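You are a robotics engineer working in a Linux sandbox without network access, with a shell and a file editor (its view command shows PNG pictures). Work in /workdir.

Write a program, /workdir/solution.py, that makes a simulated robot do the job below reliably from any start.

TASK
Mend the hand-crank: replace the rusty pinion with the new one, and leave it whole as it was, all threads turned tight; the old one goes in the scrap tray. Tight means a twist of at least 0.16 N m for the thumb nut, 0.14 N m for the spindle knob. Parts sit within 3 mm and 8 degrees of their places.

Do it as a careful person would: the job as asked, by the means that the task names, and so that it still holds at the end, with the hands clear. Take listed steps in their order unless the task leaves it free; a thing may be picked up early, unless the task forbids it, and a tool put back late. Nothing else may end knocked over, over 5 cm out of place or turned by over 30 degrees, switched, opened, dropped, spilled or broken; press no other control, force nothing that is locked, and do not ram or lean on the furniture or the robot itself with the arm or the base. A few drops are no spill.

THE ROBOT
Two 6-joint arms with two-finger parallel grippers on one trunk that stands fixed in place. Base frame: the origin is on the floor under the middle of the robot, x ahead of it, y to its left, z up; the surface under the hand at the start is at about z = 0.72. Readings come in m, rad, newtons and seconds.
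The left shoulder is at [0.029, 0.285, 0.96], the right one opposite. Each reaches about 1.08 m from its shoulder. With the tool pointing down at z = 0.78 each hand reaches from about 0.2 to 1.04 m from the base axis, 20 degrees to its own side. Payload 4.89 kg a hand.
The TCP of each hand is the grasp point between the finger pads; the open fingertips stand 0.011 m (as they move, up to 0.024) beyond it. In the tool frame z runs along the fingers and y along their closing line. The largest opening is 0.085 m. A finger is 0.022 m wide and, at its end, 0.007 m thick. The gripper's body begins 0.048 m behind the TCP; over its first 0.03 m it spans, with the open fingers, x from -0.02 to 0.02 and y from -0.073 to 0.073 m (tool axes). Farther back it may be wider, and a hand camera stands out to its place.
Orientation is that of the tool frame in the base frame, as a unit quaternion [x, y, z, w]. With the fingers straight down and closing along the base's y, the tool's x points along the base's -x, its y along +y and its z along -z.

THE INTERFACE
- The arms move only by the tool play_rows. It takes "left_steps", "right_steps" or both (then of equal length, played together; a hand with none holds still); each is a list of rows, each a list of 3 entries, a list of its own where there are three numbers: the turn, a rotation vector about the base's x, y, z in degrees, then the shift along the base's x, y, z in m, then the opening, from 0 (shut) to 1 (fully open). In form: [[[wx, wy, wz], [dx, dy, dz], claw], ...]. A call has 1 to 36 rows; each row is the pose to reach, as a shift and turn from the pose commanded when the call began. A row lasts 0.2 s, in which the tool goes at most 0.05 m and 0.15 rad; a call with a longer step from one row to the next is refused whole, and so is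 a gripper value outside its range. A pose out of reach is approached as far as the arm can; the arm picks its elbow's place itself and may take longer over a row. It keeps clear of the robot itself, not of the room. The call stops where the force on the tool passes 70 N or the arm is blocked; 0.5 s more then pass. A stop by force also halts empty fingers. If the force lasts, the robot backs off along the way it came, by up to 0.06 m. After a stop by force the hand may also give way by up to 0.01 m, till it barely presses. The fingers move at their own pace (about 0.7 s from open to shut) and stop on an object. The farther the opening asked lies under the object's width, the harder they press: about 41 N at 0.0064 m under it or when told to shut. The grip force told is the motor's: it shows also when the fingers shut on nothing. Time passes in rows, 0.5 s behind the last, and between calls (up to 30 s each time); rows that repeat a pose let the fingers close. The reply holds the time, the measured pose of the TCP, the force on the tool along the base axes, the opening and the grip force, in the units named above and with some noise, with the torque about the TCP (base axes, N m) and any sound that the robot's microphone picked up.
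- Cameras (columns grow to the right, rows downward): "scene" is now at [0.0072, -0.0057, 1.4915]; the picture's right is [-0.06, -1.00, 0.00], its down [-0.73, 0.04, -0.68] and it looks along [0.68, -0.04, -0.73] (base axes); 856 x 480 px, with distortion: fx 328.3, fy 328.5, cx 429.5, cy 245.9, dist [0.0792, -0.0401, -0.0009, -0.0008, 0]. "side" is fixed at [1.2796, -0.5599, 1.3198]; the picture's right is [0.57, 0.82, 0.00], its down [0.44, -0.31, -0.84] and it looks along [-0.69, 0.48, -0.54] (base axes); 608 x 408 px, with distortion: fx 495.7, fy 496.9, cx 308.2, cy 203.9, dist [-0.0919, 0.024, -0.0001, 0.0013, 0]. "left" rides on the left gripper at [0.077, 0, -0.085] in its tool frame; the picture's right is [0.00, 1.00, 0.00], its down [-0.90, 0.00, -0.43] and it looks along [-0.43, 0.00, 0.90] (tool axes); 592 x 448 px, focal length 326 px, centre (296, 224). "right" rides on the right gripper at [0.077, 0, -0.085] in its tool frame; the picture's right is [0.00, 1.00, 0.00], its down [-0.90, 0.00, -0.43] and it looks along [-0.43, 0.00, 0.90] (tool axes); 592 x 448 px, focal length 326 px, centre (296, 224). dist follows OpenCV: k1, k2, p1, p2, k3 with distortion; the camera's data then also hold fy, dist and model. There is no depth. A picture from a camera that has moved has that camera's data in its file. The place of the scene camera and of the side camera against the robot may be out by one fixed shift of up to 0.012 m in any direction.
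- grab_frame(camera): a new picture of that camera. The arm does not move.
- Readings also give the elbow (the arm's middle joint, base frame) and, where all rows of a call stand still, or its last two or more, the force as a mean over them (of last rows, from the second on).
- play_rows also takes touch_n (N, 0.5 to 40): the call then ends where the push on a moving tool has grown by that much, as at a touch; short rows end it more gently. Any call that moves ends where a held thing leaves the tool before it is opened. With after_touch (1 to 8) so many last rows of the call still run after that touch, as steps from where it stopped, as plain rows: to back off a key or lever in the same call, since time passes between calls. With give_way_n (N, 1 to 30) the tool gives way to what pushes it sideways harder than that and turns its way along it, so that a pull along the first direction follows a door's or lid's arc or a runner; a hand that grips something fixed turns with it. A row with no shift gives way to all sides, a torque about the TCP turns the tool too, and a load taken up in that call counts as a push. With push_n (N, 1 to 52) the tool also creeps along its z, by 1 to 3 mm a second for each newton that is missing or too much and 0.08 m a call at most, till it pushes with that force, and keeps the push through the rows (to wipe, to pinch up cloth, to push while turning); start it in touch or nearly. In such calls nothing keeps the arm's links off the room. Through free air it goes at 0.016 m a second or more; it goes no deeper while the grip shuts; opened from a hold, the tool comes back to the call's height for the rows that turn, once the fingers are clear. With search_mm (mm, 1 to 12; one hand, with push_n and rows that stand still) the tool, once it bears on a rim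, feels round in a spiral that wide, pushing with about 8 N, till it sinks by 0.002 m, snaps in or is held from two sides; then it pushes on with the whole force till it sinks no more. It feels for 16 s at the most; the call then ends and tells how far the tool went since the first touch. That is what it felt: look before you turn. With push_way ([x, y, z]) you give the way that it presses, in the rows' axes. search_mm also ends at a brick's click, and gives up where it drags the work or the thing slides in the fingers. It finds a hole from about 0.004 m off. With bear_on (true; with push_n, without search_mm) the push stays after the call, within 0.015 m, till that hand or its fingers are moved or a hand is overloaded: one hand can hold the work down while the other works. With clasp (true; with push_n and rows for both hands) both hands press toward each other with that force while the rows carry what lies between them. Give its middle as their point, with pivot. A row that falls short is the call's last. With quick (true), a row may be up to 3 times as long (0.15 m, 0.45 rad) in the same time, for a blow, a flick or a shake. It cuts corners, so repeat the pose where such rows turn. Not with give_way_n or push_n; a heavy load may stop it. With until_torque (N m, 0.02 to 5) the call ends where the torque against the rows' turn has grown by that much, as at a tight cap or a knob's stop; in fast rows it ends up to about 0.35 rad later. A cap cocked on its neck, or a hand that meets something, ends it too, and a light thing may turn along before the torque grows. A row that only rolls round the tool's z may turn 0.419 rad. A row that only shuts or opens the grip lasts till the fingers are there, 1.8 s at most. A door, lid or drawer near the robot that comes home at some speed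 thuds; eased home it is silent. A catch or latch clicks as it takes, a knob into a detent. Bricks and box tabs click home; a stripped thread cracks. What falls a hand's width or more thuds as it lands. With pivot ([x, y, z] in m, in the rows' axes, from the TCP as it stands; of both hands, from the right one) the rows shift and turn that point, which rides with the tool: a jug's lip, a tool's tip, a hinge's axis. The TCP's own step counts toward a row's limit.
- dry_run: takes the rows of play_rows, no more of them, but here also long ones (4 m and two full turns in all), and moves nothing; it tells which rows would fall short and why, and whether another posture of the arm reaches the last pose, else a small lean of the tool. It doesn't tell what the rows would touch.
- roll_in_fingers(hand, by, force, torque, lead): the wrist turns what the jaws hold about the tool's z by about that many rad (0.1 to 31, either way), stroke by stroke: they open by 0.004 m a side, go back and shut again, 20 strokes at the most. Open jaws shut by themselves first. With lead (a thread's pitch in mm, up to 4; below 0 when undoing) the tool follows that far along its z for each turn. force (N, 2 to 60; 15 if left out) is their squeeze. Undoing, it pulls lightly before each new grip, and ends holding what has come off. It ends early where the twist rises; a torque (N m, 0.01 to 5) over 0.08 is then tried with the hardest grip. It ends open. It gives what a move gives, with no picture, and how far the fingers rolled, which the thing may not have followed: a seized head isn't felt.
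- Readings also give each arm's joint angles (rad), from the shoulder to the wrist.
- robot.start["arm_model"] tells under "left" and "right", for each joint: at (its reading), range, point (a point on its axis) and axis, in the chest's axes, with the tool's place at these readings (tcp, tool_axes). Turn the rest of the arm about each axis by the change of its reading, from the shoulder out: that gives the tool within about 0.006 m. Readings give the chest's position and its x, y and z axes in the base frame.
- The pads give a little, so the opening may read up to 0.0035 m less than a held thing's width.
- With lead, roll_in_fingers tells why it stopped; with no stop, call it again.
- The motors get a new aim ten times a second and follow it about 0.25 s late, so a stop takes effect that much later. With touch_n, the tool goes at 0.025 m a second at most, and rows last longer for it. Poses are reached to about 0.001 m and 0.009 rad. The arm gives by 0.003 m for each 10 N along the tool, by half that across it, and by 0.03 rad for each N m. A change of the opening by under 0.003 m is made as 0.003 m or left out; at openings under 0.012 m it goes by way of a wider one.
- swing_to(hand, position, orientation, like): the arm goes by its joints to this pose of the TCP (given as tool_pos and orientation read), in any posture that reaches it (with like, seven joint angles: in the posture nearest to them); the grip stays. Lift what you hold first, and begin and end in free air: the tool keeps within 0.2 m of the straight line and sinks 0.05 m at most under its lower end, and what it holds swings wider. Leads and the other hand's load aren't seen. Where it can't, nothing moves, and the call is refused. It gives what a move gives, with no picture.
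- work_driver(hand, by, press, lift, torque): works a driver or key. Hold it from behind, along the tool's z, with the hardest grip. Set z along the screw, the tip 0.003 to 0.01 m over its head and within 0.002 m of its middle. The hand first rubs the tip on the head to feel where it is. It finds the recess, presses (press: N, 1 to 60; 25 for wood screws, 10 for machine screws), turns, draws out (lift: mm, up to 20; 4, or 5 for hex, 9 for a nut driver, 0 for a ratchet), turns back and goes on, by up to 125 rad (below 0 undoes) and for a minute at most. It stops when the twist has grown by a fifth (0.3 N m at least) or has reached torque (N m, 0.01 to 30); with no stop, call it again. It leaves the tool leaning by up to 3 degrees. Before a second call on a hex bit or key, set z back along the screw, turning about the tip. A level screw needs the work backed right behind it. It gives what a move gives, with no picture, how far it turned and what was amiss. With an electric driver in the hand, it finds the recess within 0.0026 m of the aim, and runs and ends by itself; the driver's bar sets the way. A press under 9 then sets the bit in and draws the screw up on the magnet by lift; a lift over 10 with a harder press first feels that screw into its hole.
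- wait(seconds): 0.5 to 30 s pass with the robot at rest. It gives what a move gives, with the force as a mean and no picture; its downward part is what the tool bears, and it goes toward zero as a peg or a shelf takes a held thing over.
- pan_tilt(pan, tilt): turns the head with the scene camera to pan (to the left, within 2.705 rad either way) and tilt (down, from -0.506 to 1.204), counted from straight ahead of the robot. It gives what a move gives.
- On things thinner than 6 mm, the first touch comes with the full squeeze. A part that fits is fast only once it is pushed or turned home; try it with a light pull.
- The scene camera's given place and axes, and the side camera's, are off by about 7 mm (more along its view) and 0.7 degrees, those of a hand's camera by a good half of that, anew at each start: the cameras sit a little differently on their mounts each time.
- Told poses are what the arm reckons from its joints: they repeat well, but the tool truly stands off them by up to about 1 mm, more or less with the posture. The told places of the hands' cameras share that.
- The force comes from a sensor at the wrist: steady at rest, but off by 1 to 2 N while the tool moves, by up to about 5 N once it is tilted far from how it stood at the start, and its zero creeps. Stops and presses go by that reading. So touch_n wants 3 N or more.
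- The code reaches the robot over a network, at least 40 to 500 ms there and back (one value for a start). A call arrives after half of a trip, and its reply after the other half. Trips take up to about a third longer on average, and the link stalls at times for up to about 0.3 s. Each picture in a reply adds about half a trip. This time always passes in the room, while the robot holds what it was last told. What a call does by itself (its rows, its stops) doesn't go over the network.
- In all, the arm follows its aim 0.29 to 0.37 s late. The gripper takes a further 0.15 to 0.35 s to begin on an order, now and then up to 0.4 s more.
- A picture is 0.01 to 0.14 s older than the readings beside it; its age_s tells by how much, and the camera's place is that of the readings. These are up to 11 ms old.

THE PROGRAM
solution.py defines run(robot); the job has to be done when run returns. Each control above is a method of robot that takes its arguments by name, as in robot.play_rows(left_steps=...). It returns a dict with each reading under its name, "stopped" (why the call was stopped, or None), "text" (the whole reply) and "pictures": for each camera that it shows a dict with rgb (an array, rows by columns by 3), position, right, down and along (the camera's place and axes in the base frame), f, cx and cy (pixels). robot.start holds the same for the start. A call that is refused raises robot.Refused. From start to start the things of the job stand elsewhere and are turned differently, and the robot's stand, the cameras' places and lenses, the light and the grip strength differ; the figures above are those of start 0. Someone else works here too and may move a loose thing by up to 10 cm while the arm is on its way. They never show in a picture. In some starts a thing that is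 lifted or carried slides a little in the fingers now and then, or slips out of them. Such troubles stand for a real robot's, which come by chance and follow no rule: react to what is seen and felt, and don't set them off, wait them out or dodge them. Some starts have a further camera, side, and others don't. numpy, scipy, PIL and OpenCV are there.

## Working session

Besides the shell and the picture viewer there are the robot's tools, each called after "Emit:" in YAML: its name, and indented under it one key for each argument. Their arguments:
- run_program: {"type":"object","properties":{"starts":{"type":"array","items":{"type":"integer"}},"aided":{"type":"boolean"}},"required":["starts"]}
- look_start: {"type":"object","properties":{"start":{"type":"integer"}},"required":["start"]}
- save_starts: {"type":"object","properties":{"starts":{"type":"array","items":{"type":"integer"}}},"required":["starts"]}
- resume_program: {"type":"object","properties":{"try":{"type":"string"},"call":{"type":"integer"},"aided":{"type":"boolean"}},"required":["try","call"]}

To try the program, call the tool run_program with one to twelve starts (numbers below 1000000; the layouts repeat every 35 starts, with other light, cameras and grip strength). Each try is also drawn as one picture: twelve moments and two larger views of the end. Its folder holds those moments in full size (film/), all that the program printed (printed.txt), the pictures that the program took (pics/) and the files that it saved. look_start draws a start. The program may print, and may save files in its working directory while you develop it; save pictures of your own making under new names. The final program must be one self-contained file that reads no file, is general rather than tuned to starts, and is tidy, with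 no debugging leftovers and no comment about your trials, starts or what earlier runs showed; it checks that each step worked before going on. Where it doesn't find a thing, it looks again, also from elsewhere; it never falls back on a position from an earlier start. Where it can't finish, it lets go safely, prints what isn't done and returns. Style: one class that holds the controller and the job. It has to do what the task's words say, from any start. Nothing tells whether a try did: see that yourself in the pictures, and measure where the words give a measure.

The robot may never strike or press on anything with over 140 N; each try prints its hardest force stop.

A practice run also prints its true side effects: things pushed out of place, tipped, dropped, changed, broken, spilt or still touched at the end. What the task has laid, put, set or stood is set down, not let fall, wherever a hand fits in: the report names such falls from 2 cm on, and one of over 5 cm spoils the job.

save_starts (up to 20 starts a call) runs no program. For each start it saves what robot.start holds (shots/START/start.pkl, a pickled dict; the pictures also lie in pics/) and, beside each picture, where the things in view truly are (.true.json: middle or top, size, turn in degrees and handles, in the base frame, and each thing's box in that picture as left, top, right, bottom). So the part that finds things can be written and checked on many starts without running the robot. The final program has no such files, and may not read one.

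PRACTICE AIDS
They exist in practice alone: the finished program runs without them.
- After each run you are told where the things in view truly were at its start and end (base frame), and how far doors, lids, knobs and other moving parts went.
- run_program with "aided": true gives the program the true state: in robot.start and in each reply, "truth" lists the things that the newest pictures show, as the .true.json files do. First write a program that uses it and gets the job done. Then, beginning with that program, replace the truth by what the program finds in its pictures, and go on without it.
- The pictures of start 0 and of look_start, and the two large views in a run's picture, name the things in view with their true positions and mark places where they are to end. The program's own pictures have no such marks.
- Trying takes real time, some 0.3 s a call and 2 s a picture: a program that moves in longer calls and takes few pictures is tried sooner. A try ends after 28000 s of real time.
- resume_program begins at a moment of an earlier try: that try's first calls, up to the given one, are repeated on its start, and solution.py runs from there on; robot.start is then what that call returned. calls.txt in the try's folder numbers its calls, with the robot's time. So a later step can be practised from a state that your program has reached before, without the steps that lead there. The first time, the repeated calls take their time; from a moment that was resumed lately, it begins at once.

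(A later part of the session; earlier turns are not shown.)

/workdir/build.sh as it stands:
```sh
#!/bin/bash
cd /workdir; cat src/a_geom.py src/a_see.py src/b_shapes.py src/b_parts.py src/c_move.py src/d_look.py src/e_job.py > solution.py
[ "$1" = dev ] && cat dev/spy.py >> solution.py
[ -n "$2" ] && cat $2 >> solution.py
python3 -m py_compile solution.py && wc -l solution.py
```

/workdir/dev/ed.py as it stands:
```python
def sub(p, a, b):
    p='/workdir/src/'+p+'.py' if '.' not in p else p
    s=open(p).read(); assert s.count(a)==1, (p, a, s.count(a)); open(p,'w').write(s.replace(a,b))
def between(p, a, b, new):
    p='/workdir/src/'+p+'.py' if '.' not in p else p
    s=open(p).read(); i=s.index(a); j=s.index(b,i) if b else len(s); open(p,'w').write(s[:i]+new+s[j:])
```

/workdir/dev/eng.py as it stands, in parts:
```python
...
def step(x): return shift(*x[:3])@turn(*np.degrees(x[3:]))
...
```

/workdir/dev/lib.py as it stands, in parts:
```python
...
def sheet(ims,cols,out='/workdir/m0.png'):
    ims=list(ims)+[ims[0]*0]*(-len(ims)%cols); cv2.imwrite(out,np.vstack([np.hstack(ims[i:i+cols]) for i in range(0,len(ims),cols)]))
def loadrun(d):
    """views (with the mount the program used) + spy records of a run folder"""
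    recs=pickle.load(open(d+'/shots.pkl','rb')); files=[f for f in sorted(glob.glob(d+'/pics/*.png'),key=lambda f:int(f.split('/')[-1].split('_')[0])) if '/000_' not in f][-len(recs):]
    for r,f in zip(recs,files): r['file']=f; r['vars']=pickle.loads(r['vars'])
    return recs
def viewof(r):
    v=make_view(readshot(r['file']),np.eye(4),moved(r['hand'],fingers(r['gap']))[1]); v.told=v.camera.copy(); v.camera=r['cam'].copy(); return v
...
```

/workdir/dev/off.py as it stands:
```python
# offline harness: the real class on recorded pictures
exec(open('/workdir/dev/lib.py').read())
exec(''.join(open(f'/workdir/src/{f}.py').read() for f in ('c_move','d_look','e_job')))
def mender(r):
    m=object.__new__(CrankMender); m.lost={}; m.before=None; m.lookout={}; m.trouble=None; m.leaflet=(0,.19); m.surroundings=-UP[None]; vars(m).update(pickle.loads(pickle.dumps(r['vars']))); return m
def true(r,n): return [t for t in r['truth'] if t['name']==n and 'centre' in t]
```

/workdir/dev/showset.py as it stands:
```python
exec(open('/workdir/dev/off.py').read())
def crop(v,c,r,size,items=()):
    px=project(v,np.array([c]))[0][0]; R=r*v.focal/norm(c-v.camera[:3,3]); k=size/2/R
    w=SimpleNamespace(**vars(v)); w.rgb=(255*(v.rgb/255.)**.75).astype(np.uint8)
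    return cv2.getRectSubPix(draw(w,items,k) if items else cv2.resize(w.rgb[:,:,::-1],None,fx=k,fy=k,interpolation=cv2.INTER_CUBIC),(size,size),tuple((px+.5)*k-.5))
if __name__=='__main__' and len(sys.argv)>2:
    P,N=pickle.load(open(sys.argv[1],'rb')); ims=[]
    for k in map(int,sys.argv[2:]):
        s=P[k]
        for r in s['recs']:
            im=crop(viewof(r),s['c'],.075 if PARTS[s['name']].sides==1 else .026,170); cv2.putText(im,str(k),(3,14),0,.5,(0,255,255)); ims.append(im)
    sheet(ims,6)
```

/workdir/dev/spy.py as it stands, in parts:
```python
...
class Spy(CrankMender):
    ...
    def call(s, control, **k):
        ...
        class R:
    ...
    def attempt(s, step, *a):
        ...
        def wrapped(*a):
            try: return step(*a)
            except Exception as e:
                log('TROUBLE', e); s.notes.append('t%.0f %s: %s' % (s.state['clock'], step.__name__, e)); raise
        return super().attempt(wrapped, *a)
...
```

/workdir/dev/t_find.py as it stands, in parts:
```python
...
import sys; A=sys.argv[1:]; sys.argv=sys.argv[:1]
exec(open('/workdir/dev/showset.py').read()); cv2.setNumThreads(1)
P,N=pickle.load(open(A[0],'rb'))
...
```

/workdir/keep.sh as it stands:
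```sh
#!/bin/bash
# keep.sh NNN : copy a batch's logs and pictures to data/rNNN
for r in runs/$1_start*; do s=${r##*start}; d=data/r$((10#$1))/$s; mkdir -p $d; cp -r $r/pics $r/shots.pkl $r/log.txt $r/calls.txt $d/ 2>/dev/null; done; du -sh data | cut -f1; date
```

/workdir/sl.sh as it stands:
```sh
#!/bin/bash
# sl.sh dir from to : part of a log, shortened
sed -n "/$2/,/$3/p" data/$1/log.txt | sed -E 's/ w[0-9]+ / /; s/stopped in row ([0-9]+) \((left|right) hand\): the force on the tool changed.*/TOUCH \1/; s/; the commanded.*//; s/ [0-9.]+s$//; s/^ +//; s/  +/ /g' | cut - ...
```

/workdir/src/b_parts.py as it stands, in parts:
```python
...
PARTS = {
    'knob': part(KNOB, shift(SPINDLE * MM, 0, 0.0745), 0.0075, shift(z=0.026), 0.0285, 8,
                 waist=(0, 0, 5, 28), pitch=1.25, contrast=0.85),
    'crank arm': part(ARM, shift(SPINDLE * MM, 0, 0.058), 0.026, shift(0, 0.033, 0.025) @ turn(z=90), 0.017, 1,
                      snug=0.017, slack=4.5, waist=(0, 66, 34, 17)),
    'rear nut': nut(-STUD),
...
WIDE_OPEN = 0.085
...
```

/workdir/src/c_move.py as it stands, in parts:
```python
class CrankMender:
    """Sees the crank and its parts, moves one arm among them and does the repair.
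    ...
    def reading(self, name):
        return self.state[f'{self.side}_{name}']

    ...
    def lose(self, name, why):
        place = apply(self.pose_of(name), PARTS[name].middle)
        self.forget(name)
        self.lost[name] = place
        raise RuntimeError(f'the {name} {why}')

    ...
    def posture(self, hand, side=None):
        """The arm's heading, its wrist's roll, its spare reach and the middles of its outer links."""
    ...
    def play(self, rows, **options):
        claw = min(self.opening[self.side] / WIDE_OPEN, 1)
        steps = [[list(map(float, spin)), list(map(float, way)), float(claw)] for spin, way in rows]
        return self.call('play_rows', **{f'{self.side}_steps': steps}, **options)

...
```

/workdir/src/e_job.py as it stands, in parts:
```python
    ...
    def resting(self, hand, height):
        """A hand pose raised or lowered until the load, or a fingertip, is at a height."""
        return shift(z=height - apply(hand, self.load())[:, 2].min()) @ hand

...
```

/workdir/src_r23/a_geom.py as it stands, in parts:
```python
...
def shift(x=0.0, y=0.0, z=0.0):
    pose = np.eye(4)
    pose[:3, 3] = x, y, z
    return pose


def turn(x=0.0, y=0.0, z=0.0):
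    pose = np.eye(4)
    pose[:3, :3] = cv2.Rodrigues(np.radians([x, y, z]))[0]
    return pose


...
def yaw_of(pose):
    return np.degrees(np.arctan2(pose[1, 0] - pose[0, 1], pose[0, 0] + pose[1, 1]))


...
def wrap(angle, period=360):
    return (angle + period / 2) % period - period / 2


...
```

```bash
cd /workdir && cat > dev/x_slip.py <<'E'

# practice scaffold: lets go of a carried part now and then, to exercise the recovery
_travel = CrankMender.travel; _done = set(); _rng = []
def _slippy(s, goal):
    if not _rng: _rng.append(np.random.default_rng(int(abs(s.robot.start['pictures']['right']['f']) * 1e3) + int(s.robot.start['pictures']['right']['rgb'][::7, ::7].sum())))
    rng = _rng[0]; by = sys._getframe(1).f_code.co_name; key = (s.held, 'new pinion' in s.mounted)
    if s.held and key not in _done and norm((goal - s.hand)[:2, 3]) > 0.04:
        _done.add(key)
        if rng.uniform() < (0.5 if PARTS[s.held].sides == 1 else 0.3):
            a = s.hand; u = rng.uniform(0.1, 1); name = s.held
            g = shift(*(a[:2, 3] * (1 - u) + goal[:2, 3] * u)) @ turn(z=yaw_of(a) + u * wrap(yaw_of(goal) - yaw_of(a)) * (PARTS[name].sides == 1))
            g = s.resting(g, s.felt + 0.096)
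            if s.posture(g).spare > 0.006:
                _travel(s, g)
                s.opening[s.side] = min(s.reading('finger_gap') + 0.005, WIDE_OPEN); d = (goal - a)[:3, 3] * (1, 1, 0); d = d / norm(d) * 0.004
                s.notes.append('DROP')
                s.play([(np.zeros(3), d * k) for k in (1, 2, 3, 4)]); s.call('wait', seconds=1)
                s.lose(name, 'x')
    return _travel(s, goal)
Spy.travel = _slippy
E
python3 - <<'E'
exec(open('/workdir/dev/ed.py').read())
sub('dev/spy.py',"s.notes.append('t%.0f %s: %s' % (s.state['clock'], step.__name__, e))","s.notes.append('t%.0f %s' % (s.state['clock'], str(e)[4:44]))")
E
./build.sh dev dev/x_slip.py; cp -r src src_r24
```

```text
1557 solution.py
```

Emit:
run_program:
  starts: [63,65,66,68,69,40,50,41,46,52,64,36]
  aided: true

```text
start 63: the program ran to its end; ended at 1641 s after 559 calls; force stops 0; side effects: none; picture: runs/024_start63/film.png
truly, at the start (base frame, m): crank back plate middle [0.787, -0.096, 0.769], turned 17.0 degrees; large gear middle [0.775, -0.1, 0.772], turned 17.0 degrees; new pinion middle [0.59, -0.14, 0.738], turned 79.0 degrees; gear cover middle [0.787, -0.096, 0.758], turned 17.0 degrees; crank arm middle [0.766, -0.071, 0.807], turned 17.0 degrees; thumb nut middle [0.719, -0.117, 0.778], turned 17.0 degrees; thumb nut middle [0.855, -0.075, 0.778], turned 17.0 degrees; spindle knob middle [0.775, -0.1, 0.809], turned 17.0 degrees; scrap tray top [0.965, -0.213, 0.731], turned -6.0 degrees; crank leaflet middle [0.821, 0.148, 0.853], turned -7.0 degrees; green felt board middle [0.773, -0.131, 0.73], turned -6.0 degrees; teal pile middle [0.31, -0.057, 0.77], turned -6.0 degrees; folded baby t-shirt middle [0.312, -0.05, 0.75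], turned -6.0 degrees; folded baby t-shirt middle [0.31, -0.054, 0.73], turned -7.0 degrees
truly, at the end (base frame, m): crank back plate middle [0.787, -0.096, 0.769], turned 17.0 degrees; large gear middle [0.775, -0.1, 0.772], turned 17.0 degrees; new pinion middle [0.821, -0.086, 0.754], turned -179.0 degrees; gear cover middle [0.704, -0.097, 0.761], turned -16.0 degrees; crank arm middle [0.823, -0.209, 0.749], turned -96.0 degrees; thumb nut middle [0.694, -0.215, 0.733], turned 55.0 degrees; thumb nut middle [0.625, -0.198, 0.733], turned 53.0 degrees; spindle knob middle [0.654, -0.148, 0.734], turned 38.0 degrees; rusty pinion middle [0.968, -0.214, 0.742], turned -19.0 degrees; scrap tray top [0.965, -0.213, 0.731], turned -6.0 degrees
Stopped because the plate is nowhere to be seen. Not done: put on the cover, put on the front nut, put on the rear nut, put on the crank arm, put on the knob.
cpu 116 wall 07:15:13+3163 ['DROP', 't978 rusty pinion x', 'DROP', 't1111 new pinion x', 't1189 new pinion has been stood up', 'DROP', 't1340 cover x', 't1426 plate is nowhere to be seen', 't1452 plate is nowhere to be seen', 't1478 plate is nowhere to be seen', 't1503 plate is nowhere to be seen', 't1529 plate is nowhere to be seen', 't1554 plate is nowhere to be seen', 't1584 plate is nowhere to be seen', 't1610 plate is nowhere to be seen', 't1636 plate is nowhere to be seen']

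start 65: the program ran to its end; ended at 2516 s after 764 calls; force stops 0; side effects: none; picture: runs/024_start65/film.png
truly, at the start (base frame, m): crank back plate middle [0.748, -0.093, 0.769], turned -15.0 degrees; large gear middle [0.735, -0.09, 0.772], turned -15.0 degrees; new pinion middle [0.586, -0.158, 0.738], turned 163.0 degrees; gear cover middle [0.748, -0.093, 0.758], turned -15.0 degrees; crank arm middle [0.743, -0.061, 0.807], turned -15.0 degrees; thumb nut middle [0.679, -0.075, 0.778], turned -15.0 degrees; thumb nut middle [0.816, -0.112, 0.778], turned -15.0 degrees; spindle knob middle [0.735, -0.09, 0.809], turned -15.0 degrees; scrap tray top [0.952, -0.047, 0.731], turned -54.0 degrees; crank leaflet middle [0.85, 0.232, 0.853], turned -6.0 degrees; teal pile middle [0.337, 0.007, 0.77], turned -4.0 degrees; folded baby t-shirt middle [0.339, 0.014, 0.75], turned -3.0 degrees; folded baby t-shirt middle [0.337, 0.009, 0.73], turned -5.0 degrees; green felt board middle [0.8, -0.047, 0.73], turned -4.0 degrees
truly, at the end (base frame, m): crank back plate middle [0.747, -0.093, 0.769], turned -15.0 degrees; large gear middle [0.735, -0.09, 0.772], turned -15.0 degrees; new pinion middle [0.781, -0.102, 0.754], turned -151.0 degrees; gear cover middle [0.747, -0.094, 0.758], turned -15.0 degrees; crank arm middle [0.744, -0.061, 0.807], turned -17.0 degrees; thumb nut middle [0.679, -0.074, 0.778], turned 19.0 degrees; thumb nut middle [0.816, -0.112, 0.778], turned -37.0 degrees; spindle knob middle [0.735, -0.09, 0.809], turned 126.0 degrees; rusty pinion middle [0.953, -0.046, 0.742], turned 39.0 degrees; scrap tray top [0.951, -0.046, 0.731], turned -54.0 degrees
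cpu 124 wall 07:14:02+5286 ['DROP', 't422 crank arm x', 't505 crank arm has been stood up', 't602 crank arm has been stood up', 'DROP', 't1264 new pinion x', 'DROP', 't2029 knob x', 't2245 knob has been stood up']

start 66: the program ran to its end; ended at 2297 s after 710 calls; force stops 0; side effects: none; picture: runs/024_start66/film.png
truly, at the start (base frame, m): crank back plate middle [0.789, -0.019, 0.769], turned -18.0 degrees; new pinion middle [0.657, -0.149, 0.738], turned 175.0 degrees; gear cover middle [0.789, -0.019, 0.758], turned -18.0 degrees; crank arm middle [0.786, 0.014, 0.807], turned -18.0 degrees; thumb nut middle [0.721, 0.003, 0.778], turned -18.0 degrees; thumb nut middle [0.856, -0.041, 0.778], turned -18.0 degrees; spindle knob middle [0.776, -0.015, 0.809], turned -18.0 degrees; scrap tray top [0.989, -0.072, 0.731], turned 2.0 degrees; crank leaflet middle [0.733, 0.259, 0.853], turned -2.0 degrees; teal pile middle [0.316, -0.015, 0.77], turned 2.0 degrees; folded baby t-shirt middle [0.317, -0.008, 0.75], turned 2.0 degrees; folded baby t-shirt middle [0.316, -0.012, 0.73], turned 1.0 degrees
truly, at the end (base frame, m): crank back plate middle [0.789, -0.019, 0.769], turned -18.0 degrees; large gear middle [0.776, -0.014, 0.772], turned -18.0 degrees; new pinion middle [0.822, -0.029, 0.754], turned 147.0 degrees; gear cover middle [0.789, -0.018, 0.758], turned -18.0 degrees; crank arm middle [0.787, 0.014, 0.807], turned -21.0 degrees; thumb nut middle [0.721, 0.003, 0.778], turned 108.0 degrees; thumb nut middle [0.856, -0.041, 0.778], turned 119.0 degrees; spindle knob middle [0.776, -0.015, 0.809], turned -5.0 degrees; rusty pinion middle [0.993, -0.072, 0.742], turned -53.0 degrees; scrap tray top [0.989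, -0.072, 0.731], turned 2.0 degrees
cpu 147 wall 07:14:02+4945 ['DROP', 't795 front nut x', 't873 front nut has been stood up', 't940 front nut has been stood up', 't1008 cover has slipped out of the fingers', 'DROP', 't1075 cover x', 'DROP', 't1751 crank arm x', 't1884 crank arm has been stood up', 't1982 crank arm has been stood up', 't1988 arm does not get where it is sent']

start 68: the program ran to its end; ended at 668 s after 235 calls; force stops 0; side effects: none; picture: runs/024_start68/film.png
truly, at the start (base frame, m): crank back plate middle [0.679, -0.08, 0.769], turned -27.0 degrees; large gear middle [0.667, -0.074, 0.772], turned -27.0 degrees; new pinion middle [0.547, -0.232, 0.738], turned -21.0 degrees; gear cover middle [0.679, -0.08, 0.758], turned -27.0 degrees; crank arm middle [0.681, -0.047, 0.807], turned -27.0 degrees; thumb nut middle [0.616, -0.047, 0.778], turned -27.0 degrees; thumb nut middle [0.742, -0.112, 0.778], turned -27.0 degrees; spindle knob middle [0.667, -0.074, 0.809], turned -27.0 degrees; scrap tray top [0.921, -0.197, 0.731], turned -4.0 degrees; crank leaflet middle [0.692, 0.166, 0.853], turned -8.0 degrees
truly, at the end (base frame, m): crank back plate middle [0.679, -0.08, 0.769], turned -27.0 degrees; large gear middle [0.667, -0.074, 0.772], turned -27.0 degrees; new pinion middle [0.547, -0.232, 0.738], turned -21.0 degrees; gear cover middle [0.679, -0.08, 0.758], turned -27.0 degrees; crank arm middle [0.676, -0.111, 0.785], turned -125.0 degrees; thumb nut middle [0.616, -0.047, 0.778], turned -27.0 degrees; thumb nut middle [0.742, -0.112, 0.778], turned -27.0 degrees; spindle knob middle [0.802, -0.153, 0.734], turned -52.0 degrees; scrap tray top [0.921, -0.197, 0.731], turned -4.0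 degrees
Stopped because something is in the way of the fingers. Not done: take off the crank arm, take off the rear nut, take off the front nut, take off the cover, scrap the rusty pinion, put on the new pinion, put on the cover, put on the front nut, put on the rear nut, put on the crank arm, put on the knob.
cpu 65 wall 07:15:15+1210 ['DROP', 't377 crank arm x', 't451 thing is in the way of the fingers', 't477 thing is in the way of the fingers', 't503 thing is in the way of the fingers', 't528 thing is in the way of the fingers', 't554 thing is in the way of the fingers', 't581 thing is in the way of the fingers', 't606 thing is in the way of the fingers', 't630 thing is in the way of the fingers', 't656 thing is in the way of the fingers']

start 69: the program ran to its end; ended at 3085 s after 996 calls; force stops 0; side effects: none; picture: runs/024_start69/film.png
truly, at the start (base frame, m): crank back plate middle [0.73, -0.036, 0.769], turned 41.0 degrees; new pinion middle [0.563, -0.16, 0.738], turned 145.0 degrees; gear cover middle [0.73, -0.036, 0.758], turned 41.0 degrees; crank arm middle [0.701, -0.021, 0.807], turned 41.0 degrees; thumb nut middle [0.676, -0.082, 0.778], turned 41.0 degrees; thumb nut middle [0.784, 0.011, 0.778], turned 41.0 degrees; spindle knob middle [0.72, -0.044, 0.809], turned 41.0 degrees; scrap tray top [0.942, -0.099, 0.731], turned 3.0 degrees; crank leaflet middle [0.653, 0.243, 0.853], turned 0.0 degrees; teal pile middle [0.264, -0.035, 0.77], turned 3.0 degrees; green felt board middle [0.739, -0.049, 0.73], turned 3.0 degrees; folded baby t-shirt middle [0.266, -0.028, 0.75], turned 3.0 degrees
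truly, at the end (base frame, m): crank back plate middle [0.73, -0.036, 0.769], turned 41.0 degrees; large gear middle [0.72, -0.044, 0.772], turned 41.0 degrees; new pinion middle [0.757, -0.012, 0.754], turned 174.0 degrees; gear cover middle [0.729, -0.035, 0.758], turned 41.0 degrees; crank arm middle [0.7, -0.021, 0.807], turned 40.0 degrees; thumb nut middle [0.676, -0.082, 0.778], turned 116.0 degrees; thumb nut middle [0.784, 0.011, 0.778], turned -76.0 degrees; spindle knob middle [0.72, -0.044, 0.809], turned 8.0 degrees; rusty pinion middle [0.941, -0.1, 0.742], turned 24.0 degrees; scrap tray top [0.942, -0.099, 0.731], turned 3.0 degrees
cpu 115 wall 07:14:02+6655 ['DROP', 't398 crank arm x', 't456 thing is in the way of the fingers', 't485 thing is in the way of the fingers', 't514 thing is in the way of the fingers', 't542 thing is in the way of the fingers', 't570 thing is in the way of the fingers', 't627 crank arm has been stood up', 'DROP', 't1249 rusty pinion x', 'DROP', 't1453 cover x', 'DROP', 't1603 front nut x', 't1674 thing is in the way of the fingers', 't1715 front nut has slipped out of the fingers', 't1786 thing is in the way of the fingers', 't1842 front nut has been stood up', 't1937 front nut has been stood up', 't2242 rear nut has slipped out of the fingers', 't2339 rear nut has been stood up', 't2424 rear nut has been stood up', 't2734 crank arm has slipped out of the fingers']

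start 40: the program ran to its end; ended at 2715 s after 704 calls; force stops 0; side effects: none; picture: runs/024_start40/film.png
truly, at the start (base frame, m): crank back plate middle [0.831, 0.118, 0.769], turned -4.0 degrees; large gear middle [0.819, 0.119, 0.772], turned -4.0 degrees; new pinion middle [0.611, 0.046, 0.738], turned -173.0 degrees; gear cover middle [0.831, 0.118, 0.758], turned -4.0 degrees; crank arm middle [0.821, 0.149, 0.807], turned -4.0 degrees; thumb nut middle [0.761, 0.123, 0.778], turned -4.0 degrees; thumb nut middle [0.902, 0.113, 0.778], turned -4.0 degrees; spindle knob middle [0.819, 0.119, 0.809], turned -4.0 degrees; scrap tray top [1.011, 0.05, 0.731], turned 6.0 degrees; crank leaflet middle [0.713, 0.376, 0.853], turned 6.0 degrees; teal pile middle [0.337, 0.065, 0.77], turned 6.0 degrees; green felt board middle [0.805, 0.087, 0.73], turned 6.0 degrees; folded baby t-shirt middle [0.338, 0.072, 0.75], turned 6.0 degrees
truly, at the end (base frame, m): crank back plate middle [0.821, 0.084, 0.769], turned -3.0 degrees; large gear middle [0.808, 0.085, 0.772], turned -2.0 degrees; new pinion middle [0.856, 0.082, 0.754], turned -172.0 degrees; gear cover middle [0.822, 0.084, 0.758], turned -3.0 degrees; crank arm middle [0.81, 0.115, 0.807], turned -3.0 degrees; thumb nut middle [0.75, 0.088, 0.778], turned -79.0 degrees; thumb nut middle [0.892, 0.08, 0.778], turned -58.0 degrees; spindle knob middle [0.808, 0.085, 0.809], turned -151.0 degrees; rusty pinion middle [1.011, 0.047, 0.742], turned -67.0 degrees; scrap tray top [1.01, 0.049, 0.731], turned 6.0 degrees; crank leaflet middle [0.713, 0.376, 0.853], turned 6.0 degrees
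cpu 122 wall 07:14:35+5615 ['DROP', 't536 knob x', 't626 knob has been stood up', 't725 knob has been stood up', 'DROP', 't821 crank arm x', 't938 crank arm has been stood up', 't1694 new pinion has been stood up']

start 50: the program ran to its end; ended at 1306 s after 409 calls; force stops 0; side effects: hc worn was dropped, not set down; picture: runs/024_start50/film.png
truly, at the start (base frame, m): crank back plate middle [0.795, 0.157, 0.769], turned 7.0 degrees; large gear middle [0.782, 0.155, 0.772], turned 7.0 degrees; new pinion middle [0.656, -0.006, 0.738], turned -80.0 degrees; gear cover middle [0.795, 0.157, 0.758], turned 7.0 degrees; crank arm middle [0.778, 0.185, 0.807], turned 7.0 degrees; thumb nut middle [0.724, 0.148, 0.778], turned 7.0 degrees; thumb nut middle [0.865, 0.166, 0.778], turned 7.0 degrees; spindle knob middle [0.782, 0.155, 0.809], turned 7.0 degrees; scrap tray top [0.969, 0.178, 0.731], turned 166.0 degrees; teal pile middle [0.391, 0.073, 0.77], turned 6.0 degrees; crank leaflet middle [0.885, 0.372, 0.853], turned 3.0 degrees; folded baby t-shirt middle [0.392, 0.08, 0.75], turned 7.0 degrees; folded baby t-shirt middle [0.391, 0.075, 0.73], turned 5.0 degrees
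truly, at the end (base frame, m): crank back plate middle [0.795, 0.157, 0.769], turned 7.0 degrees; large gear middle [0.782, 0.155, 0.772], turned 8.0 degrees; new pinion middle [0.686, 0.035, 0.739], turned -147.0 degrees; gear cover middle [0.616, 0.096, 0.741], turned -115.0 degrees; crank arm middle [0.835, 0.032, 0.749], turned -115.0 degrees; thumb nut middle [0.762, -0.011, 0.733], turned -54.0 degrees; thumb nut middle [0.712, 0.005, 0.733], turned 5.0 degrees; spindle knob middle [0.746, 0.043, 0.734], turned 145.0 degrees; rusty pinion middle [0.957, 0.156, 0.743], turned 73.0 degrees; scrap tray top [0.969, 0.178, 0.731], turned 166.0 degrees
Stopped because something is in the way of the fingers. Not done: put on the new pinion, put on the cover, put on the front nut, put on the rear nut, put on the crank arm, put on the knob.
cpu 57 wall 07:15:17+2622 ['DROP', 't338 knob x', 'DROP', 't980 rusty pinion x', 'DROP', 't1021 new pinion x', 't1075 thing is in the way of the fingers', 't1103 thing is in the way of the fingers', 't1131 thing is in the way of the fingers', 't1157 thing is in the way of the fingers', 't1185 thing is in the way of the fingers', 't1213 thing is in the way of the fingers', 't1240 thing is in the way of the fingers', 't1267 thing is in the way of the fingers', 't1295 thing is in the way of the fingers']

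start 41: the program ran to its end; ended at 2212 s after 655 calls; force stops 0; side effects: none; picture: runs/024_start41/film.png
truly, at the start (base frame, m): crank back plate middle [0.822, -0.056, 0.769], turned -20.0 degrees; large gear middle [0.809, -0.051, 0.772], turned -20.0 degrees; new pinion middle [0.678, -0.157, 0.738], turned -63.0 degrees; gear cover middle [0.822, -0.056, 0.758], turned -20.0 degrees; crank arm middle [0.82, -0.023, 0.807], turned -20.0 degrees; thumb nut middle [0.755, -0.031, 0.778], turned -20.0 degrees; thumb nut middle [0.888, -0.08, 0.778], turned -20.0 degrees; spindle knob middle [0.809, -0.051, 0.809], turned -20.0 degrees; scrap tray top [1.001, -0.083, 0.731], turned 2.0 degrees; crank leaflet middle [0.798, 0.248, 0.853], turned 4.0 degrees; green felt board middle [0.8, -0.028, 0.73], turned 2.0 degrees; teal pile middle [0.331, -0.018, 0.77], turned 2.0 degrees
truly, at the end (base frame, m): crank back plate middle [0.821, -0.056, 0.769], turned -20.0 degrees; large gear middle [0.809, -0.051, 0.772], turned -20.0 degrees; new pinion middle [0.855, -0.068, 0.754], turned -96.0 degrees; gear cover middle [0.821, -0.056, 0.758], turned -20.0 degrees; crank arm middle [0.821, -0.024, 0.807], turned -23.0 degrees; thumb nut middle [0.755, -0.032, 0.778], turned -162.0 degrees; thumb nut middle [0.888, -0.08, 0.778], turned -4.0 degrees; spindle knob middle [0.809, -0.051, 0.809], turned 127.0 degrees; rusty pinion middle [1.004, -0.085, 0.742], turned -55.0 degrees; scrap tray top [1.001, -0.083, 0.731], turned 2.0 degrees
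cpu 157 wall 07:14:36+4666 ['DROP', 't328 knob x', 'DROP', 't396 crank arm x', 't490 crank arm has been stood up', 'DROP', 't952 front nut x', 't1193 cover is not where it was', 'DROP', 't1810 crank arm x', 't1900 crank arm has been stood up']

start 46: the program ran to its end; ended at 2706 s after 1043 calls; force stops 0; side effects: none; picture: runs/024_start46/film.png
truly, at the start (base frame, m): crank back plate middle [0.763, 0.049, 0.769], turned -41.0 degrees; large gear middle [0.753, 0.058, 0.772], turned -41.0 degrees; new pinion middle [0.639, 0.21, 0.738], turned 135.0 degrees; gear cover middle [0.763, 0.049, 0.758], turned -41.0 degrees; crank arm middle [0.773, 0.081, 0.807], turned -41.0 degrees; thumb nut middle [0.709, 0.096, 0.778], turned -41.0 degrees; thumb nut middle [0.816, 0.003, 0.778], turned -41.0 degrees; spindle knob middle [0.753, 0.058, 0.809], turned -41.0 degrees; scrap tray top [0.726, -0.191, 0.731], turned -89.0 degrees; scrap tray middle [0.726, -0.191, 0.738], turned -89.0 degrees; teal pile middle [0.801, 0.479, 0.77], turned -89.0 degrees; folded baby t-shirt middle [0.808, 0.477, 0.75], turned -89.0 degrees; folded baby t-shirt middle [0.804, 0.479, 0.73], turned -90.0 degrees; green felt board middle [0.784, 0.01, 0.73], turned -89.0 degrees; yellow baby t-shirt middle [0.819, -0.465, 0.756], its own corners (two of the hem, then the upper outer ends) [[0.785, -0.485, 0.731], [0.77, -0.422, 0.726], [0.777, -0.405, 0.725], [0.885, -0.514, 0.725]], the middle of its top edge [0.807, -0.429, 0.758], 21% lying open
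truly, at the end (base frame, m): crank back plate middle [0.762, 0.049, 0.769], turned -41.0 degrees; large gear middle [0.752, 0.058, 0.772], turned -41.0 degrees; new pinion middle [0.789, 0.026, 0.754], turned 64.0 degrees; gear cover middle [0.762, 0.05, 0.758], turned -41.0 degrees; crank arm middle [0.772, 0.08, 0.807], turned -43.0 degrees; thumb nut middle [0.708, 0.096, 0.778], turned 87.0 degrees; thumb nut middle [0.816, 0.003, 0.778], turned -58.0 degrees; spindle knob middle [0.752, 0.058, 0.809], turned -48.0 degrees; rusty pinion middle [0.726, -0.189, 0.742], turned -90.0 degrees; scrap tray top [0.726, -0.19, 0.731], turned -89.0 degrees
cpu 157 wall 07:14:38+5287 ['DROP', 't822 front nut x', 'DROP', 't937 rusty pinion x', 'DROP', 't1593 crank arm x', 'DROP', 't1694 knob x', 't1741 knob is not where it was', 't1858 knob is not where it was', 't1975 knob is not where it was', 't2158 knob is not where it was', 't2276 knob is not where it was', 't2366 knob is not where it was']

start 52: the program ran to its end; ended at 2111 s after 738 calls; force stops 0; side effects: none; picture: runs/024_start52/film.png
truly, at the start (base frame, m): crank back plate middle [0.752, -0.055, 0.769], turned 40.0 degrees; large gear middle [0.742, -0.063, 0.772], turned 40.0 degrees; new pinion middle [0.598, -0.193, 0.736], turned -73.0 degrees; gear cover middle [0.752, -0.055, 0.758], turned 40.0 degrees; crank arm middle [0.723, -0.04, 0.807], turned 40.0 degrees; thumb nut middle [0.698, -0.101, 0.778], turned 40.0 degrees; thumb nut middle [0.806, -0.009, 0.778], turned 40.0 degrees; spindle knob middle [0.742, -0.063, 0.809], turned 40.0 degrees; scrap tray top [0.943, 0.047, 0.731], turned -165.0 degrees; crank leaflet middle [0.793, 0.241, 0.853],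 turned -6.0 degrees; teal pile middle [0.325, 0.0, 0.77], turned -2.0 degrees
truly, at the end (base frame, m): crank back plate middle [0.752, -0.055, 0.769], turned 40.0 degrees; large gear middle [0.743, -0.064, 0.772], turned 40.0 degrees; new pinion middle [0.78, -0.032, 0.754], turned -35.0 degrees; gear cover middle [0.753, -0.056, 0.758], turned 40.0 degrees; crank arm middle [0.781, -0.034, 0.766], turned 179.0 degrees; thumb nut middle [0.698, -0.101, 0.778], turned 16.0 degrees; thumb nut middle [0.806, -0.009, 0.778], turned 163.0 degrees; spindle knob middle [0.636, -0.135, 0.734], turned 104.0 degrees; rusty pinion middle [0.946, 0.05, 0.742], turned -92.0 degrees; scrap tray top [0.943, 0.047, 0.731], turned -165.0 degrees
Stopped because the hand has no room or reach there. Not done: put on the crank arm, put on the knob.
cpu 121 wall 07:14:32+4239 ['DROP', 't902 rusty pinion x', 't982 rusty pinion has been stood up', 't1059 rusty pinion has been stood up', 'DROP', 't1276 cover x', 'DROP', 't1885 crank arm x', 't1943 hand has no room or reach there', 't1997 hand has no room or reach there', 't2012 hand has no room or reach there', 't2027 hand has no room or reach there', 't2043 hand has no room or reach there', 't2058 hand has no room or reach there', 't2074 hand has no room or reach there', 't2089 hand has no room or reach there', 't2105 hand has no room or reach there']

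start 64: the program ran to its end; ended at 2305 s after 744 calls; force stops 0; side effects: none; picture: runs/024_start64/film.png
truly, at the start (base frame, m): crank back plate middle [0.59, -0.085, 0.769], turned -4.0 degrees; large gear middle [0.577, -0.084, 0.772], turned -4.0 degrees; new pinion middle [0.771, -0.159, 0.738], turned -8.0 degrees; gear cover middle [0.59, -0.085, 0.758], turned -4.0 degrees; crank arm middle [0.579, -0.053, 0.807], turned -4.0 degrees; thumb nut middle [0.519, -0.079, 0.778], turned -4.0 degrees; thumb nut middle [0.661, -0.09, 0.778], turned -4.0 degrees; spindle knob middle [0.577, -0.084, 0.809], turned -4.0 degrees; scrap tray top [0.803, -0.051, 0.731], turned -135.0 degrees; green felt board middle [0.764, -0.134, 0.73], turned -3.0 degrees; crank leaflet middle [0.825, 0.15, 0.853], turned -6.0 degrees; scrap tray middle [0.803, -0.051, 0.738], turned -135.0 degrees; teal pile middle [0.297, -0.089, 0.77], turned -3.0 degrees
truly, at the end (base frame, m): crank back plate middle [0.59, -0.085, 0.769], turned -4.0 degrees; large gear middle [0.577, -0.084, 0.772], turned -4.0 degrees; new pinion middle [0.625, -0.088, 0.754], turned -170.0 degrees; gear cover middle [0.59, -0.085, 0.758], turned -4.0 degrees; crank arm middle [0.579, -0.054, 0.807], turned -6.0 degrees; thumb nut middle [0.519, -0.08, 0.778], turned -26.0 degrees; thumb nut middle [0.661, -0.09, 0.778], turned -29.0 degrees; spindle knob middle [0.577, -0.084, 0.809], turned -59.0 degrees; rusty pinion middle [0.801, -0.052, 0.742], turned -6.0 degrees; scrap tray top [0.803, -0.051, 0.731], turned -135.0 degrees
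cpu 122 wall 07:14:01+4918 ['DROP', 't912 rusty pinion x', 'DROP', 't1024 new pinion x', 'DROP', 't1190 cover x', 'DROP', 't1806 crank arm x', 't1938 crank arm has been stood up', 'DROP', 't2043 knob x']

start 36: the program ran to its end; ended at 676 s after 258 calls; force stops 0; side effects: none; picture: runs/024_start36/film.png
truly, at the start (base frame, m): crank back plate middle [0.675, -0.135, 0.769], turned 0.0 degrees; large gear middle [0.662, -0.135, 0.772], turned 0.0 degrees; new pinion middle [0.509, -0.201, 0.738], turned -172.0 degrees; gear cover middle [0.675, -0.135, 0.758], turned 0.0 degrees; crank arm middle [0.662, -0.105, 0.807], turned 0.0 degrees; thumb nut middle [0.604, -0.135, 0.778], turned 0.0 degrees; thumb nut middle [0.746, -0.135, 0.778], turned 0.0 degrees; spindle knob middle [0.662, -0.135, 0.809], turned 0.0 degrees; scrap tray top [0.868, -0.076, 0.731], turned -82.0 degrees; crank leaflet middle [0.705, 0.17, 0.853], turned 3.0 degrees; green felt board middle [0.719, -0.117, 0.73], turned -2.0 degrees; scrap tray middle [0.868, -0.076, 0.738], turned -82.0 degrees
truly, at the end (base frame, m): crank back plate middle [0.675, -0.135, 0.769], turned 0.0 degrees; large gear middle [0.662, -0.135, 0.772], turned 0.0 degrees; new pinion middle [0.509, -0.201, 0.738], turned -172.0 degrees; gear cover middle [0.675, -0.135, 0.758], turned 0.0 degrees; crank arm middle [0.71, -0.123, 0.794], turned -42.0 degrees; thumb nut middle [0.604, -0.135, 0.778], turned 0.0 degrees; thumb nut middle [0.746, -0.135, 0.778], turned 0.0 degrees; spindle knob middle [0.444, -0.164, 0.734], turned 89.0 degrees; scrap tray top [0.868, -0.076, 0.731], turned -82.0 degrees
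Stopped because something is in the way of the fingers. Not done: take off the crank arm, take off the rear nut, take off the front nut, take off the cover, scrap the rusty pinion, put on the new pinion, put on the cover, put on the front nut, put on the rear nut, put on the crank arm, put on the knob.
cpu 40 wall 07:15:13+1223 ['DROP', 't380 crank arm x', 't431 thing is in the way of the fingers', 't456 thing is in the way of the fingers', 't484 thing is in the way of the fingers', 't514 thing is in the way of the fingers', 't543 thing is in the way of the fingers', 't572 thing is in the way of the fingers', 't604 thing is in the way of the fingers', 't634 thing is in the way of the fingers', 't663 thing is in the way of the fingers']
```

```bash
cd /workdir && ./keep.sh 024; for s in 68 36 50; do echo == $s; grep -n "TROUBLE" data/r24/$s/log.txt | head -6 | cut -c1-60 | tr '\n' ' '; echo; awk '/DROP/{next} /TROUBLE something/{n++} n<2' data/r24/$s/log.txt > /tmp/l.txt; tail -32 /tmp/l.txt | grep -v -E "travel<|set_gap|release" | sed -E 's/ w[0-9]+ / /; s/stopped in row ([0-9]+) \((left|right) hand\): the force on the tool changed.*/TOUCH \1/; s/^ +//; s/  +/ /g' | cut -c1-150; done
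```

```text
2.8G
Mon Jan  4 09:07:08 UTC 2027
== 68
110:TROUBLE the crank arm x 138:TROUBLE something is in the way of the fingers 152:TROUBLE something is in the way of the fingers 165:TROUBLE something is in the way of the fingers 178:TROUBLE something is in the way of the fingers 192:TROUBLE something is in the way of the fingers 
PIC 24 look_round LOST crank arm [0.676, -0.111, 0.785] tilt86
PIC 25 look_round LOST crank arm [0.676, -0.111, 0.785] tilt86
locate inspect ARM (667.0 -73.6 766.9 y60.4 t5.5) q=0.46 2.3s
locate inspect ARM (667.2 -67.6 800.8 y-14.4 t166.6) q=0.31 2.2s
locate inspect ARM (639.9 -102.6 786.9 y-72.8 t86.6) q=0.72 3.9s
locate inspect ARM (665.3 -74.6 765.5 y-102.2 t14.5) q=0.48 19.5s
PIC 26 overview crank arm[ 0.4 -0. 0.3] dy-52 tilt86
locate spot plate (679.7 -80.0 727.0 y-27.5 t0.0) q=0.79 d 1.2s
t447 reach_for<stand_up (726.6 -136.6 816.3 y-66.2 t49.8) F[0.9, 1.7, 1.2] g28.8/0 
t449 feel<reach_for (722.2 -127.1 807.6 y-66.2 t49.8) F[1.5, 1.9, 2.9] g28.8/0 TOUCH 7
t450 feel<reach_for (722.3 -127.4 810.6 y-66.2 t49.8) F[1.0, 2.0, 0.8] g28.8/0 
t451 feel<reach_for (721.5 -124.3 807.6 y-66.2 t49.8) F[1.0, 2.4, 2.4] g28.8/0 TOUCH 4
TROUBLE something is in the way of the fingers
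PIC 27 overview crank arm[ 0.4 -0. 0.3] dy-53 tilt86
locate spot plate (679.5 -79.9 727.0 y-27.5 t0.0) q=0.78 d 1.1s
t473 reach_for<stand_up (726.9 -136.8 816.3 y114.0 t50.0) F[1.5, 2.7, 1.3] g29.1/0 
t475 feel<reach_for (722.9 -126.3 807.7 y114.0 t50.0) F[1.5, 2.1, 1.7] g29.1/0 TOUCH 7
t476 feel<reach_for (723.0 -126.2 810.6 y114.0 t50.0) F[2.1, 1.8, 0.7] g29.1/0 
t477 feel<reach_for (721.8 -124.3 807.5 y114.0 t50.0) F[2.2, 1.9, 2.2] g29.1/1 TOUCH 4
== 36
111:TROUBLE the crank arm x 137:TROUBLE something is in the way of the fingers 152:TROUBLE something is in the way of the fingers 168:TROUBLE something is in the way of the fingers 184:TROUBLE something is in the way of the fingers 200:TROUBLE something is in the way of the fingers 
PIC 24 look_round LOST crank arm [0.709, -0.123, 0.794] tilt0
PIC 25 look_round LOST crank arm [0.709, -0.123, 0.794] tilt0
locate inspect ARM (689.3 -145.0 772.2 y-41.9 t0.3) q=0.79 2.2s
PIC 26 overview 
locate spot plate (675.0 -135.2 727.5 y-0.1 t0.0) q=0.78 d 1.1s
PIC 27 follow_loose 
locate follow_loose ARM (689.1 -145.0 772.2 y-42.0 t0.3) q=0.82 d (-0.2 -0.1 0.0 y-0.1 t0.0) 0.0s
t425 reach_for<pick_up (711.2 -120.5 827.5 y47.8 t0.4) F[-0.3, -0.8, 1.3] g29.3/0 
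t428 feel<reach_for (711.3 -120.2 801.6 y47.8 t0.4) F[-0.5, 0.1, 2.5] g29.3/0 TOUCH 11
t429 feel<reach_for (711.0 -120.5 804.5 y47.8 t0.4) F[0.2, -0.5, 1.9] g29.3/0 
t431 feel<reach_for (711.2 -120.5 801.5 y47.8 t0.4) F[-1.2, -0.2, 2.9] g29.3/0 TOUCH 3
TROUBLE something is in the way of the fingers
PIC 28 overview 
locate spot plate (674.8 -135.1 727.5 y-0.1 t0.0) q=0.79 d 1.1s
PIC 29 follow_loose 
locate follow_loose ARM (689.4 -145.2 772.2 y-42.0 t0.3) q=0.81 d (0.4 0.0 -0.0 y0.0 t0.0) 0.0s
t450 reach_for<pick_up (711.6 -120.4 827.9 y47.8 t0.4) F[-0.3, 0.1, 1.9] g29.6/0 
t453 feel<reach_for (711.6 -120.5 801.4 y47.8 t0.5) F[-0.1, 0.0, 2.1] g29.6/0 TOUCH 11
t454 feel<reach_for (711.5 -120.8 804.5 y47.8 t0.4) F[-0.3, -0.6, 1.2] g29.6/0 
t456 feel<reach_for (711.6 -120.6 801.6 y47.8 t0.5) F[0.3, -0.2, 2.7] g29.3/0 TOUCH 3
== 50
87:TROUBLE the knob x 240:TROUBLE the rusty pinion x 267:TROUBLE the new pinion x 294:TROUBLE something is in the way of the fingers 310:TROUBLE something is in the way of the fingers 326:TROUBLE something is in the way of the fingers 
locate inspect PINION (680.8 46.0 751.6 y-83.3 t175.8) q=0.10 0.5s
locate inspect PINION (682.0 44.6 743.8 y-78.0 t109.9) q=0.64 2.5s
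locate inspect PINION (700.7 38.4 726.6 y5.2 t44.3) q=0.11 2.1s
PIC 48 overview knob[-1.5 -5.6 -1.5] dy0 tilt0; new pinion[-1. -0. -0.8] dy-9 tilt110
locate spot plate (795.6 158.0 727.8 y7.3 t0.0) q=0.68 d 0.4s
PIC 49 overview knob[-1.5 -5.6 -1.5] dy0 tilt0; new pinion[-1. -0. -0.8] dy-9 tilt110
locate spot plate (795.8 157.7 727.8 y7.3 t0.0) q=0.69 d 0.4s
t1070 reach_for<stand_up (696.4 16.8 780.0 y-62.4 t40.3) F[2.2, 0.8, -1.8] g38.9/0 
t1072 feel<reach_for (691.4 27.4 765.1 y-62.4 t39.8) F[1.6, 0.9, -0.9] g38.9/0 TOUCH 9
t1074 feel<reach_for (691.3 27.3 768.1 y-62.4 t39.8) F[1.8, 1.3, -1.9] g38.9/0 
t1075 feel<reach_for (689.7 30.3 765.4 y-62.4 t39.9) F[1.8, 1.4, -1.2] g38.9/0 TOUCH 4
TROUBLE something is in the way of the fingers
PIC 50 overview knob[-1.5 -5.6 -1.5] dy0 tilt0; new pinion[-1. -0. -0.8] dy-9 tilt110
locate spot plate (795.9 157.9 727.8 y7.3 t0.0) q=0.69 d 0.4s
PIC 51 overview knob[-1.5 -5.6 -1.5] dy0 tilt0; new pinion[-1. -0. -0.8] dy-9 tilt110
locate spot plate (795.7 158.1 727.8 y7.4 t0.0) q=0.68 d 0.4s
t1098 reach_for<stand_up (697.1 16.4 779.6 y117.8 t39.8) F[2.0, 1.4, -2.0] g39.3/0 
t1100 feel<reach_for (691.1 28.3 765.7 y117.9 t39.8) F[1.9, 1.8, -0.8] g39.3/0 TOUCH 9
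t1102 feel<reach_for (691.2 28.2 768.7 y117.8 t39.8) F[2.1, 1.0, -2.1] g39.3/0 
t1103 feel<reach_for (689.4 30.6 765.5 y117.9 t39.8) F[2.1, 1.4, -1.4] g39.3/0 TOUCH 4
```

```bash
cd /workdir && cat > dev/cv.py <<'E'
# cv.py dir name radius ids... : crops round a part's true place
import sys; A=sys.argv[1:]; sys.argv=sys.argv[:1]
exec(open('/workdir/dev/showset.py').read())
ims=[]
for a in A:
    if '/' in a: R=loadrun('data/'+a); d=a
    elif a[0]=='.': rad=float(a)
    elif not a.isdigit(): n=a
    else:
        r=R[int(a)]; c=np.array(next(t for x in R[int(a)::-1] for t in true(x,n))['centre'])
        im=crop(viewof(r),c,rad,290); cv2.putText(im,d+' '+a,(3,14),0,.5,(0,255,255)); ims.append(im)
sheet(ims,4)
E
for s in 52 69 63 46; do echo == $s; grep -E "TROUBLE|PIC" data/r24/$s/log.txt | grep -B3 -E "TROUBLE (some|the hand|the plate|the knob is not)" | head -4 | cut -c1-150; done
```

```text
== 52
   PIC 103 look_round tray[-3.   4.6  0.3] dy1 tilt0; LOST crank arm [0.781, -0.034, 0.766] tilt157
   PIC 104 overview tray[-3.   4.6  0.3] dy1 tilt0; crank arm[-1.5  0.3  0.5] dy116 tilt157
   PIC 105 overview tray[-3.   4.6  0.3] dy1 tilt0; crank arm[-1.5  0.3  0.5] dy116 tilt157
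TROUBLE the hand has no room or reach there
== 69
   PIC 23 look_round LOST crank arm [0.78, -0.062, 0.76] tilt0
   PIC 24 look_round LOST crank arm [0.78, -0.062, 0.76] tilt0
   PIC 25 overview 
TROUBLE something is in the way of the fingers
== 63
   PIC 75 overview knob[ 1.7 -7.7 -0.4] dy0 tilt0; new pinion[ 0.3 -0.4 -2.1] dy-1 tilt0
   PIC 76 overview knob[ 1.7 -7.7 -0.4] dy0 tilt0; new pinion[ 0.3 -0.4 -2.1] dy-1 tilt0
   PIC 77 overview knob[ 1.7 -7.7 -0.4] dy0 tilt0; new pinion[ 0.3 -0.4 -2.1] dy-1 tilt0
TROUBLE the plate is nowhere to be seen
== 46
   PIC 93 overview new pinion[-0.1 -0.4 -1.6] dy-1 tilt0
   PIC 94 overview new pinion[-0.  -0.5 -1.6] dy-1 tilt0
   PIC 95 follow_loose new pinion[ 0.1 -0.4 -1.6] dy-1 tilt0
TROUBLE the knob is not where it was
```

```bash
cd /workdir && python3 dev/cv.py .08 "crank arm" r24/68 24 25 r24/36 24 25 r24/52 102 103 r24/69 23 24 r24/63 "gear cover" .13 70 71 r24/50 "new pinion" .06 46 r24/46 "spindle knob" 95; ./sl.sh r24/63 "TROUBLE the cover x" "TROUBLE" 120 | grep -E "locate|PIC" | cut -c1-100 | head -22;  ./sl.sh r24/46 "TROUBLE the knob x" "TROUBLE" 120 | grep -E "locate|PIC" | cut -c1-130 | head -14
```

```text
PIC 69 overview knob[ 1.7 -7.7 -0.4] dy0 tilt0; new pinion[ 0.3 -0.4 -2.1] dy-1 tilt0; LOST cover [0
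locate spot plate (1003.0 -233.8 726.9 y-6.2 t0.0) q=0.24 d 
PIC 70 look_round knob[ 1.7 -7.7 -0.4] dy0 tilt0; new pinion[ 0.3 -0.4 -2.1] dy-1 tilt0; LOST cover 
PIC 71 look_round knob[ 1.7 -7.7 -0.4] dy0 tilt0; new pinion[ 0.3 -0.4 -2.1] dy-1 tilt0; LOST cover 
PIC 72 look_round knob[ 1.7 -7.7 -0.4] dy0 tilt0; new pinion[ 0.3 -0.4 -2.1] dy-1 tilt0; LOST cover 
locate inspect COVER (696.6 -92.5 739.3 y-13.8 t14.5) q=0.58
locate inspect COVER (693.9 -95.9 759.2 y-128.2 t173.9) q=0.52
locate inspect COVER (691.4 -81.8 750.3 y-80.6 t108.9) q=0.44
locate inspect COVER (697.4 -96.5 743.1 y-16.8 t22.3) q=0.87
PIC 73 overview knob[ 1.7 -7.7 -0.4] dy0 tilt0; new pinion[ 0.3 -0.4 -2.1] dy-1 tilt0
locate spot plate (970.6 -205.8 726.9 y82.2 t0.0) q=0.12 d 
PIC 74 overview knob[ 1.7 -7.7 -0.4] dy0 tilt0; new pinion[ 0.3 -0.4 -2.1] dy-1 tilt0
locate spot plate (1001.3 -233.8 726.9 y-6.3 t0.0) q=0.17 d 
PIC 75 overview knob[ 1.7 -7.7 -0.4] dy0 tilt0; new pinion[ 0.3 -0.4 -2.1] dy-1 tilt0
locate spot plate (706.1 -88.3 726.9 y-70.1 t0.0) q=0.14 d 
PIC 76 overview knob[ 1.7 -7.7 -0.4] dy0 tilt0; new pinion[ 0.3 -0.4 -2.1] dy-1 tilt0
locate spot plate (1000.9 -234.1 726.9 y-6.2 t0.0) q=0.17 d 
PIC 77 overview knob[ 1.7 -7.7 -0.4] dy0 tilt0; new pinion[ 0.3 -0.4 -2.1] dy-1 tilt0
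locate spot plate (719.9 -91.4 726.9 y-43.3 t0.0) q=0.14 d 
PIC 89 overview new pinion[-0. -0.5 -1.6] dy-1 tilt0; LOST knob [0.718, 0.121, 0.745] tilt0
locate spot plate (762.3 50.0 727.5 y-41.0 t0.0) q=0.79 d 
PIC 90 look_round new pinion[-0.1 -0.4 -1.6] dy-1 tilt0; LOST knob [0.718, 0.121, 0.745] tilt0
PIC 91 look_round new pinion[-0.1 -0.4 -1.6] dy-1 tilt0; LOST knob [0.718, 0.121, 0.745] tilt0
PIC 92 look_round new pinion[-0.1 -0.4 -1.6] dy-1 tilt0; LOST knob [0.718, 0.121, 0.745] tilt0
locate inspect KNOB (718.1 121.4 738.8 y-1.0 t1.7) q=0.53
locate inspect KNOB (718.6 121.2 749.0 y161.4 t178.6) q=0.42
locate inspect KNOB (719.1 125.8 742.2 y-101.9 t64.3) q=0.41
locate inspect KNOB (718.1 121.3 738.8 y-7.4 t1.7) q=0.53
PIC 93 overview new pinion[-0.1 -0.4 -1.6] dy-1 tilt0
locate spot plate (762.2 50.1 727.5 y-41.0 t0.0) q=0.78 d 
PIC 94 overview new pinion[-0. -0.5 -1.6] dy-1 tilt0
locate spot plate (762.1 49.9 727.5 y-40.9 t0.0) q=0.79 d 
PIC 95 follow_loose new pinion[ 0.1 -0.4 -1.6] dy-1 tilt0
```

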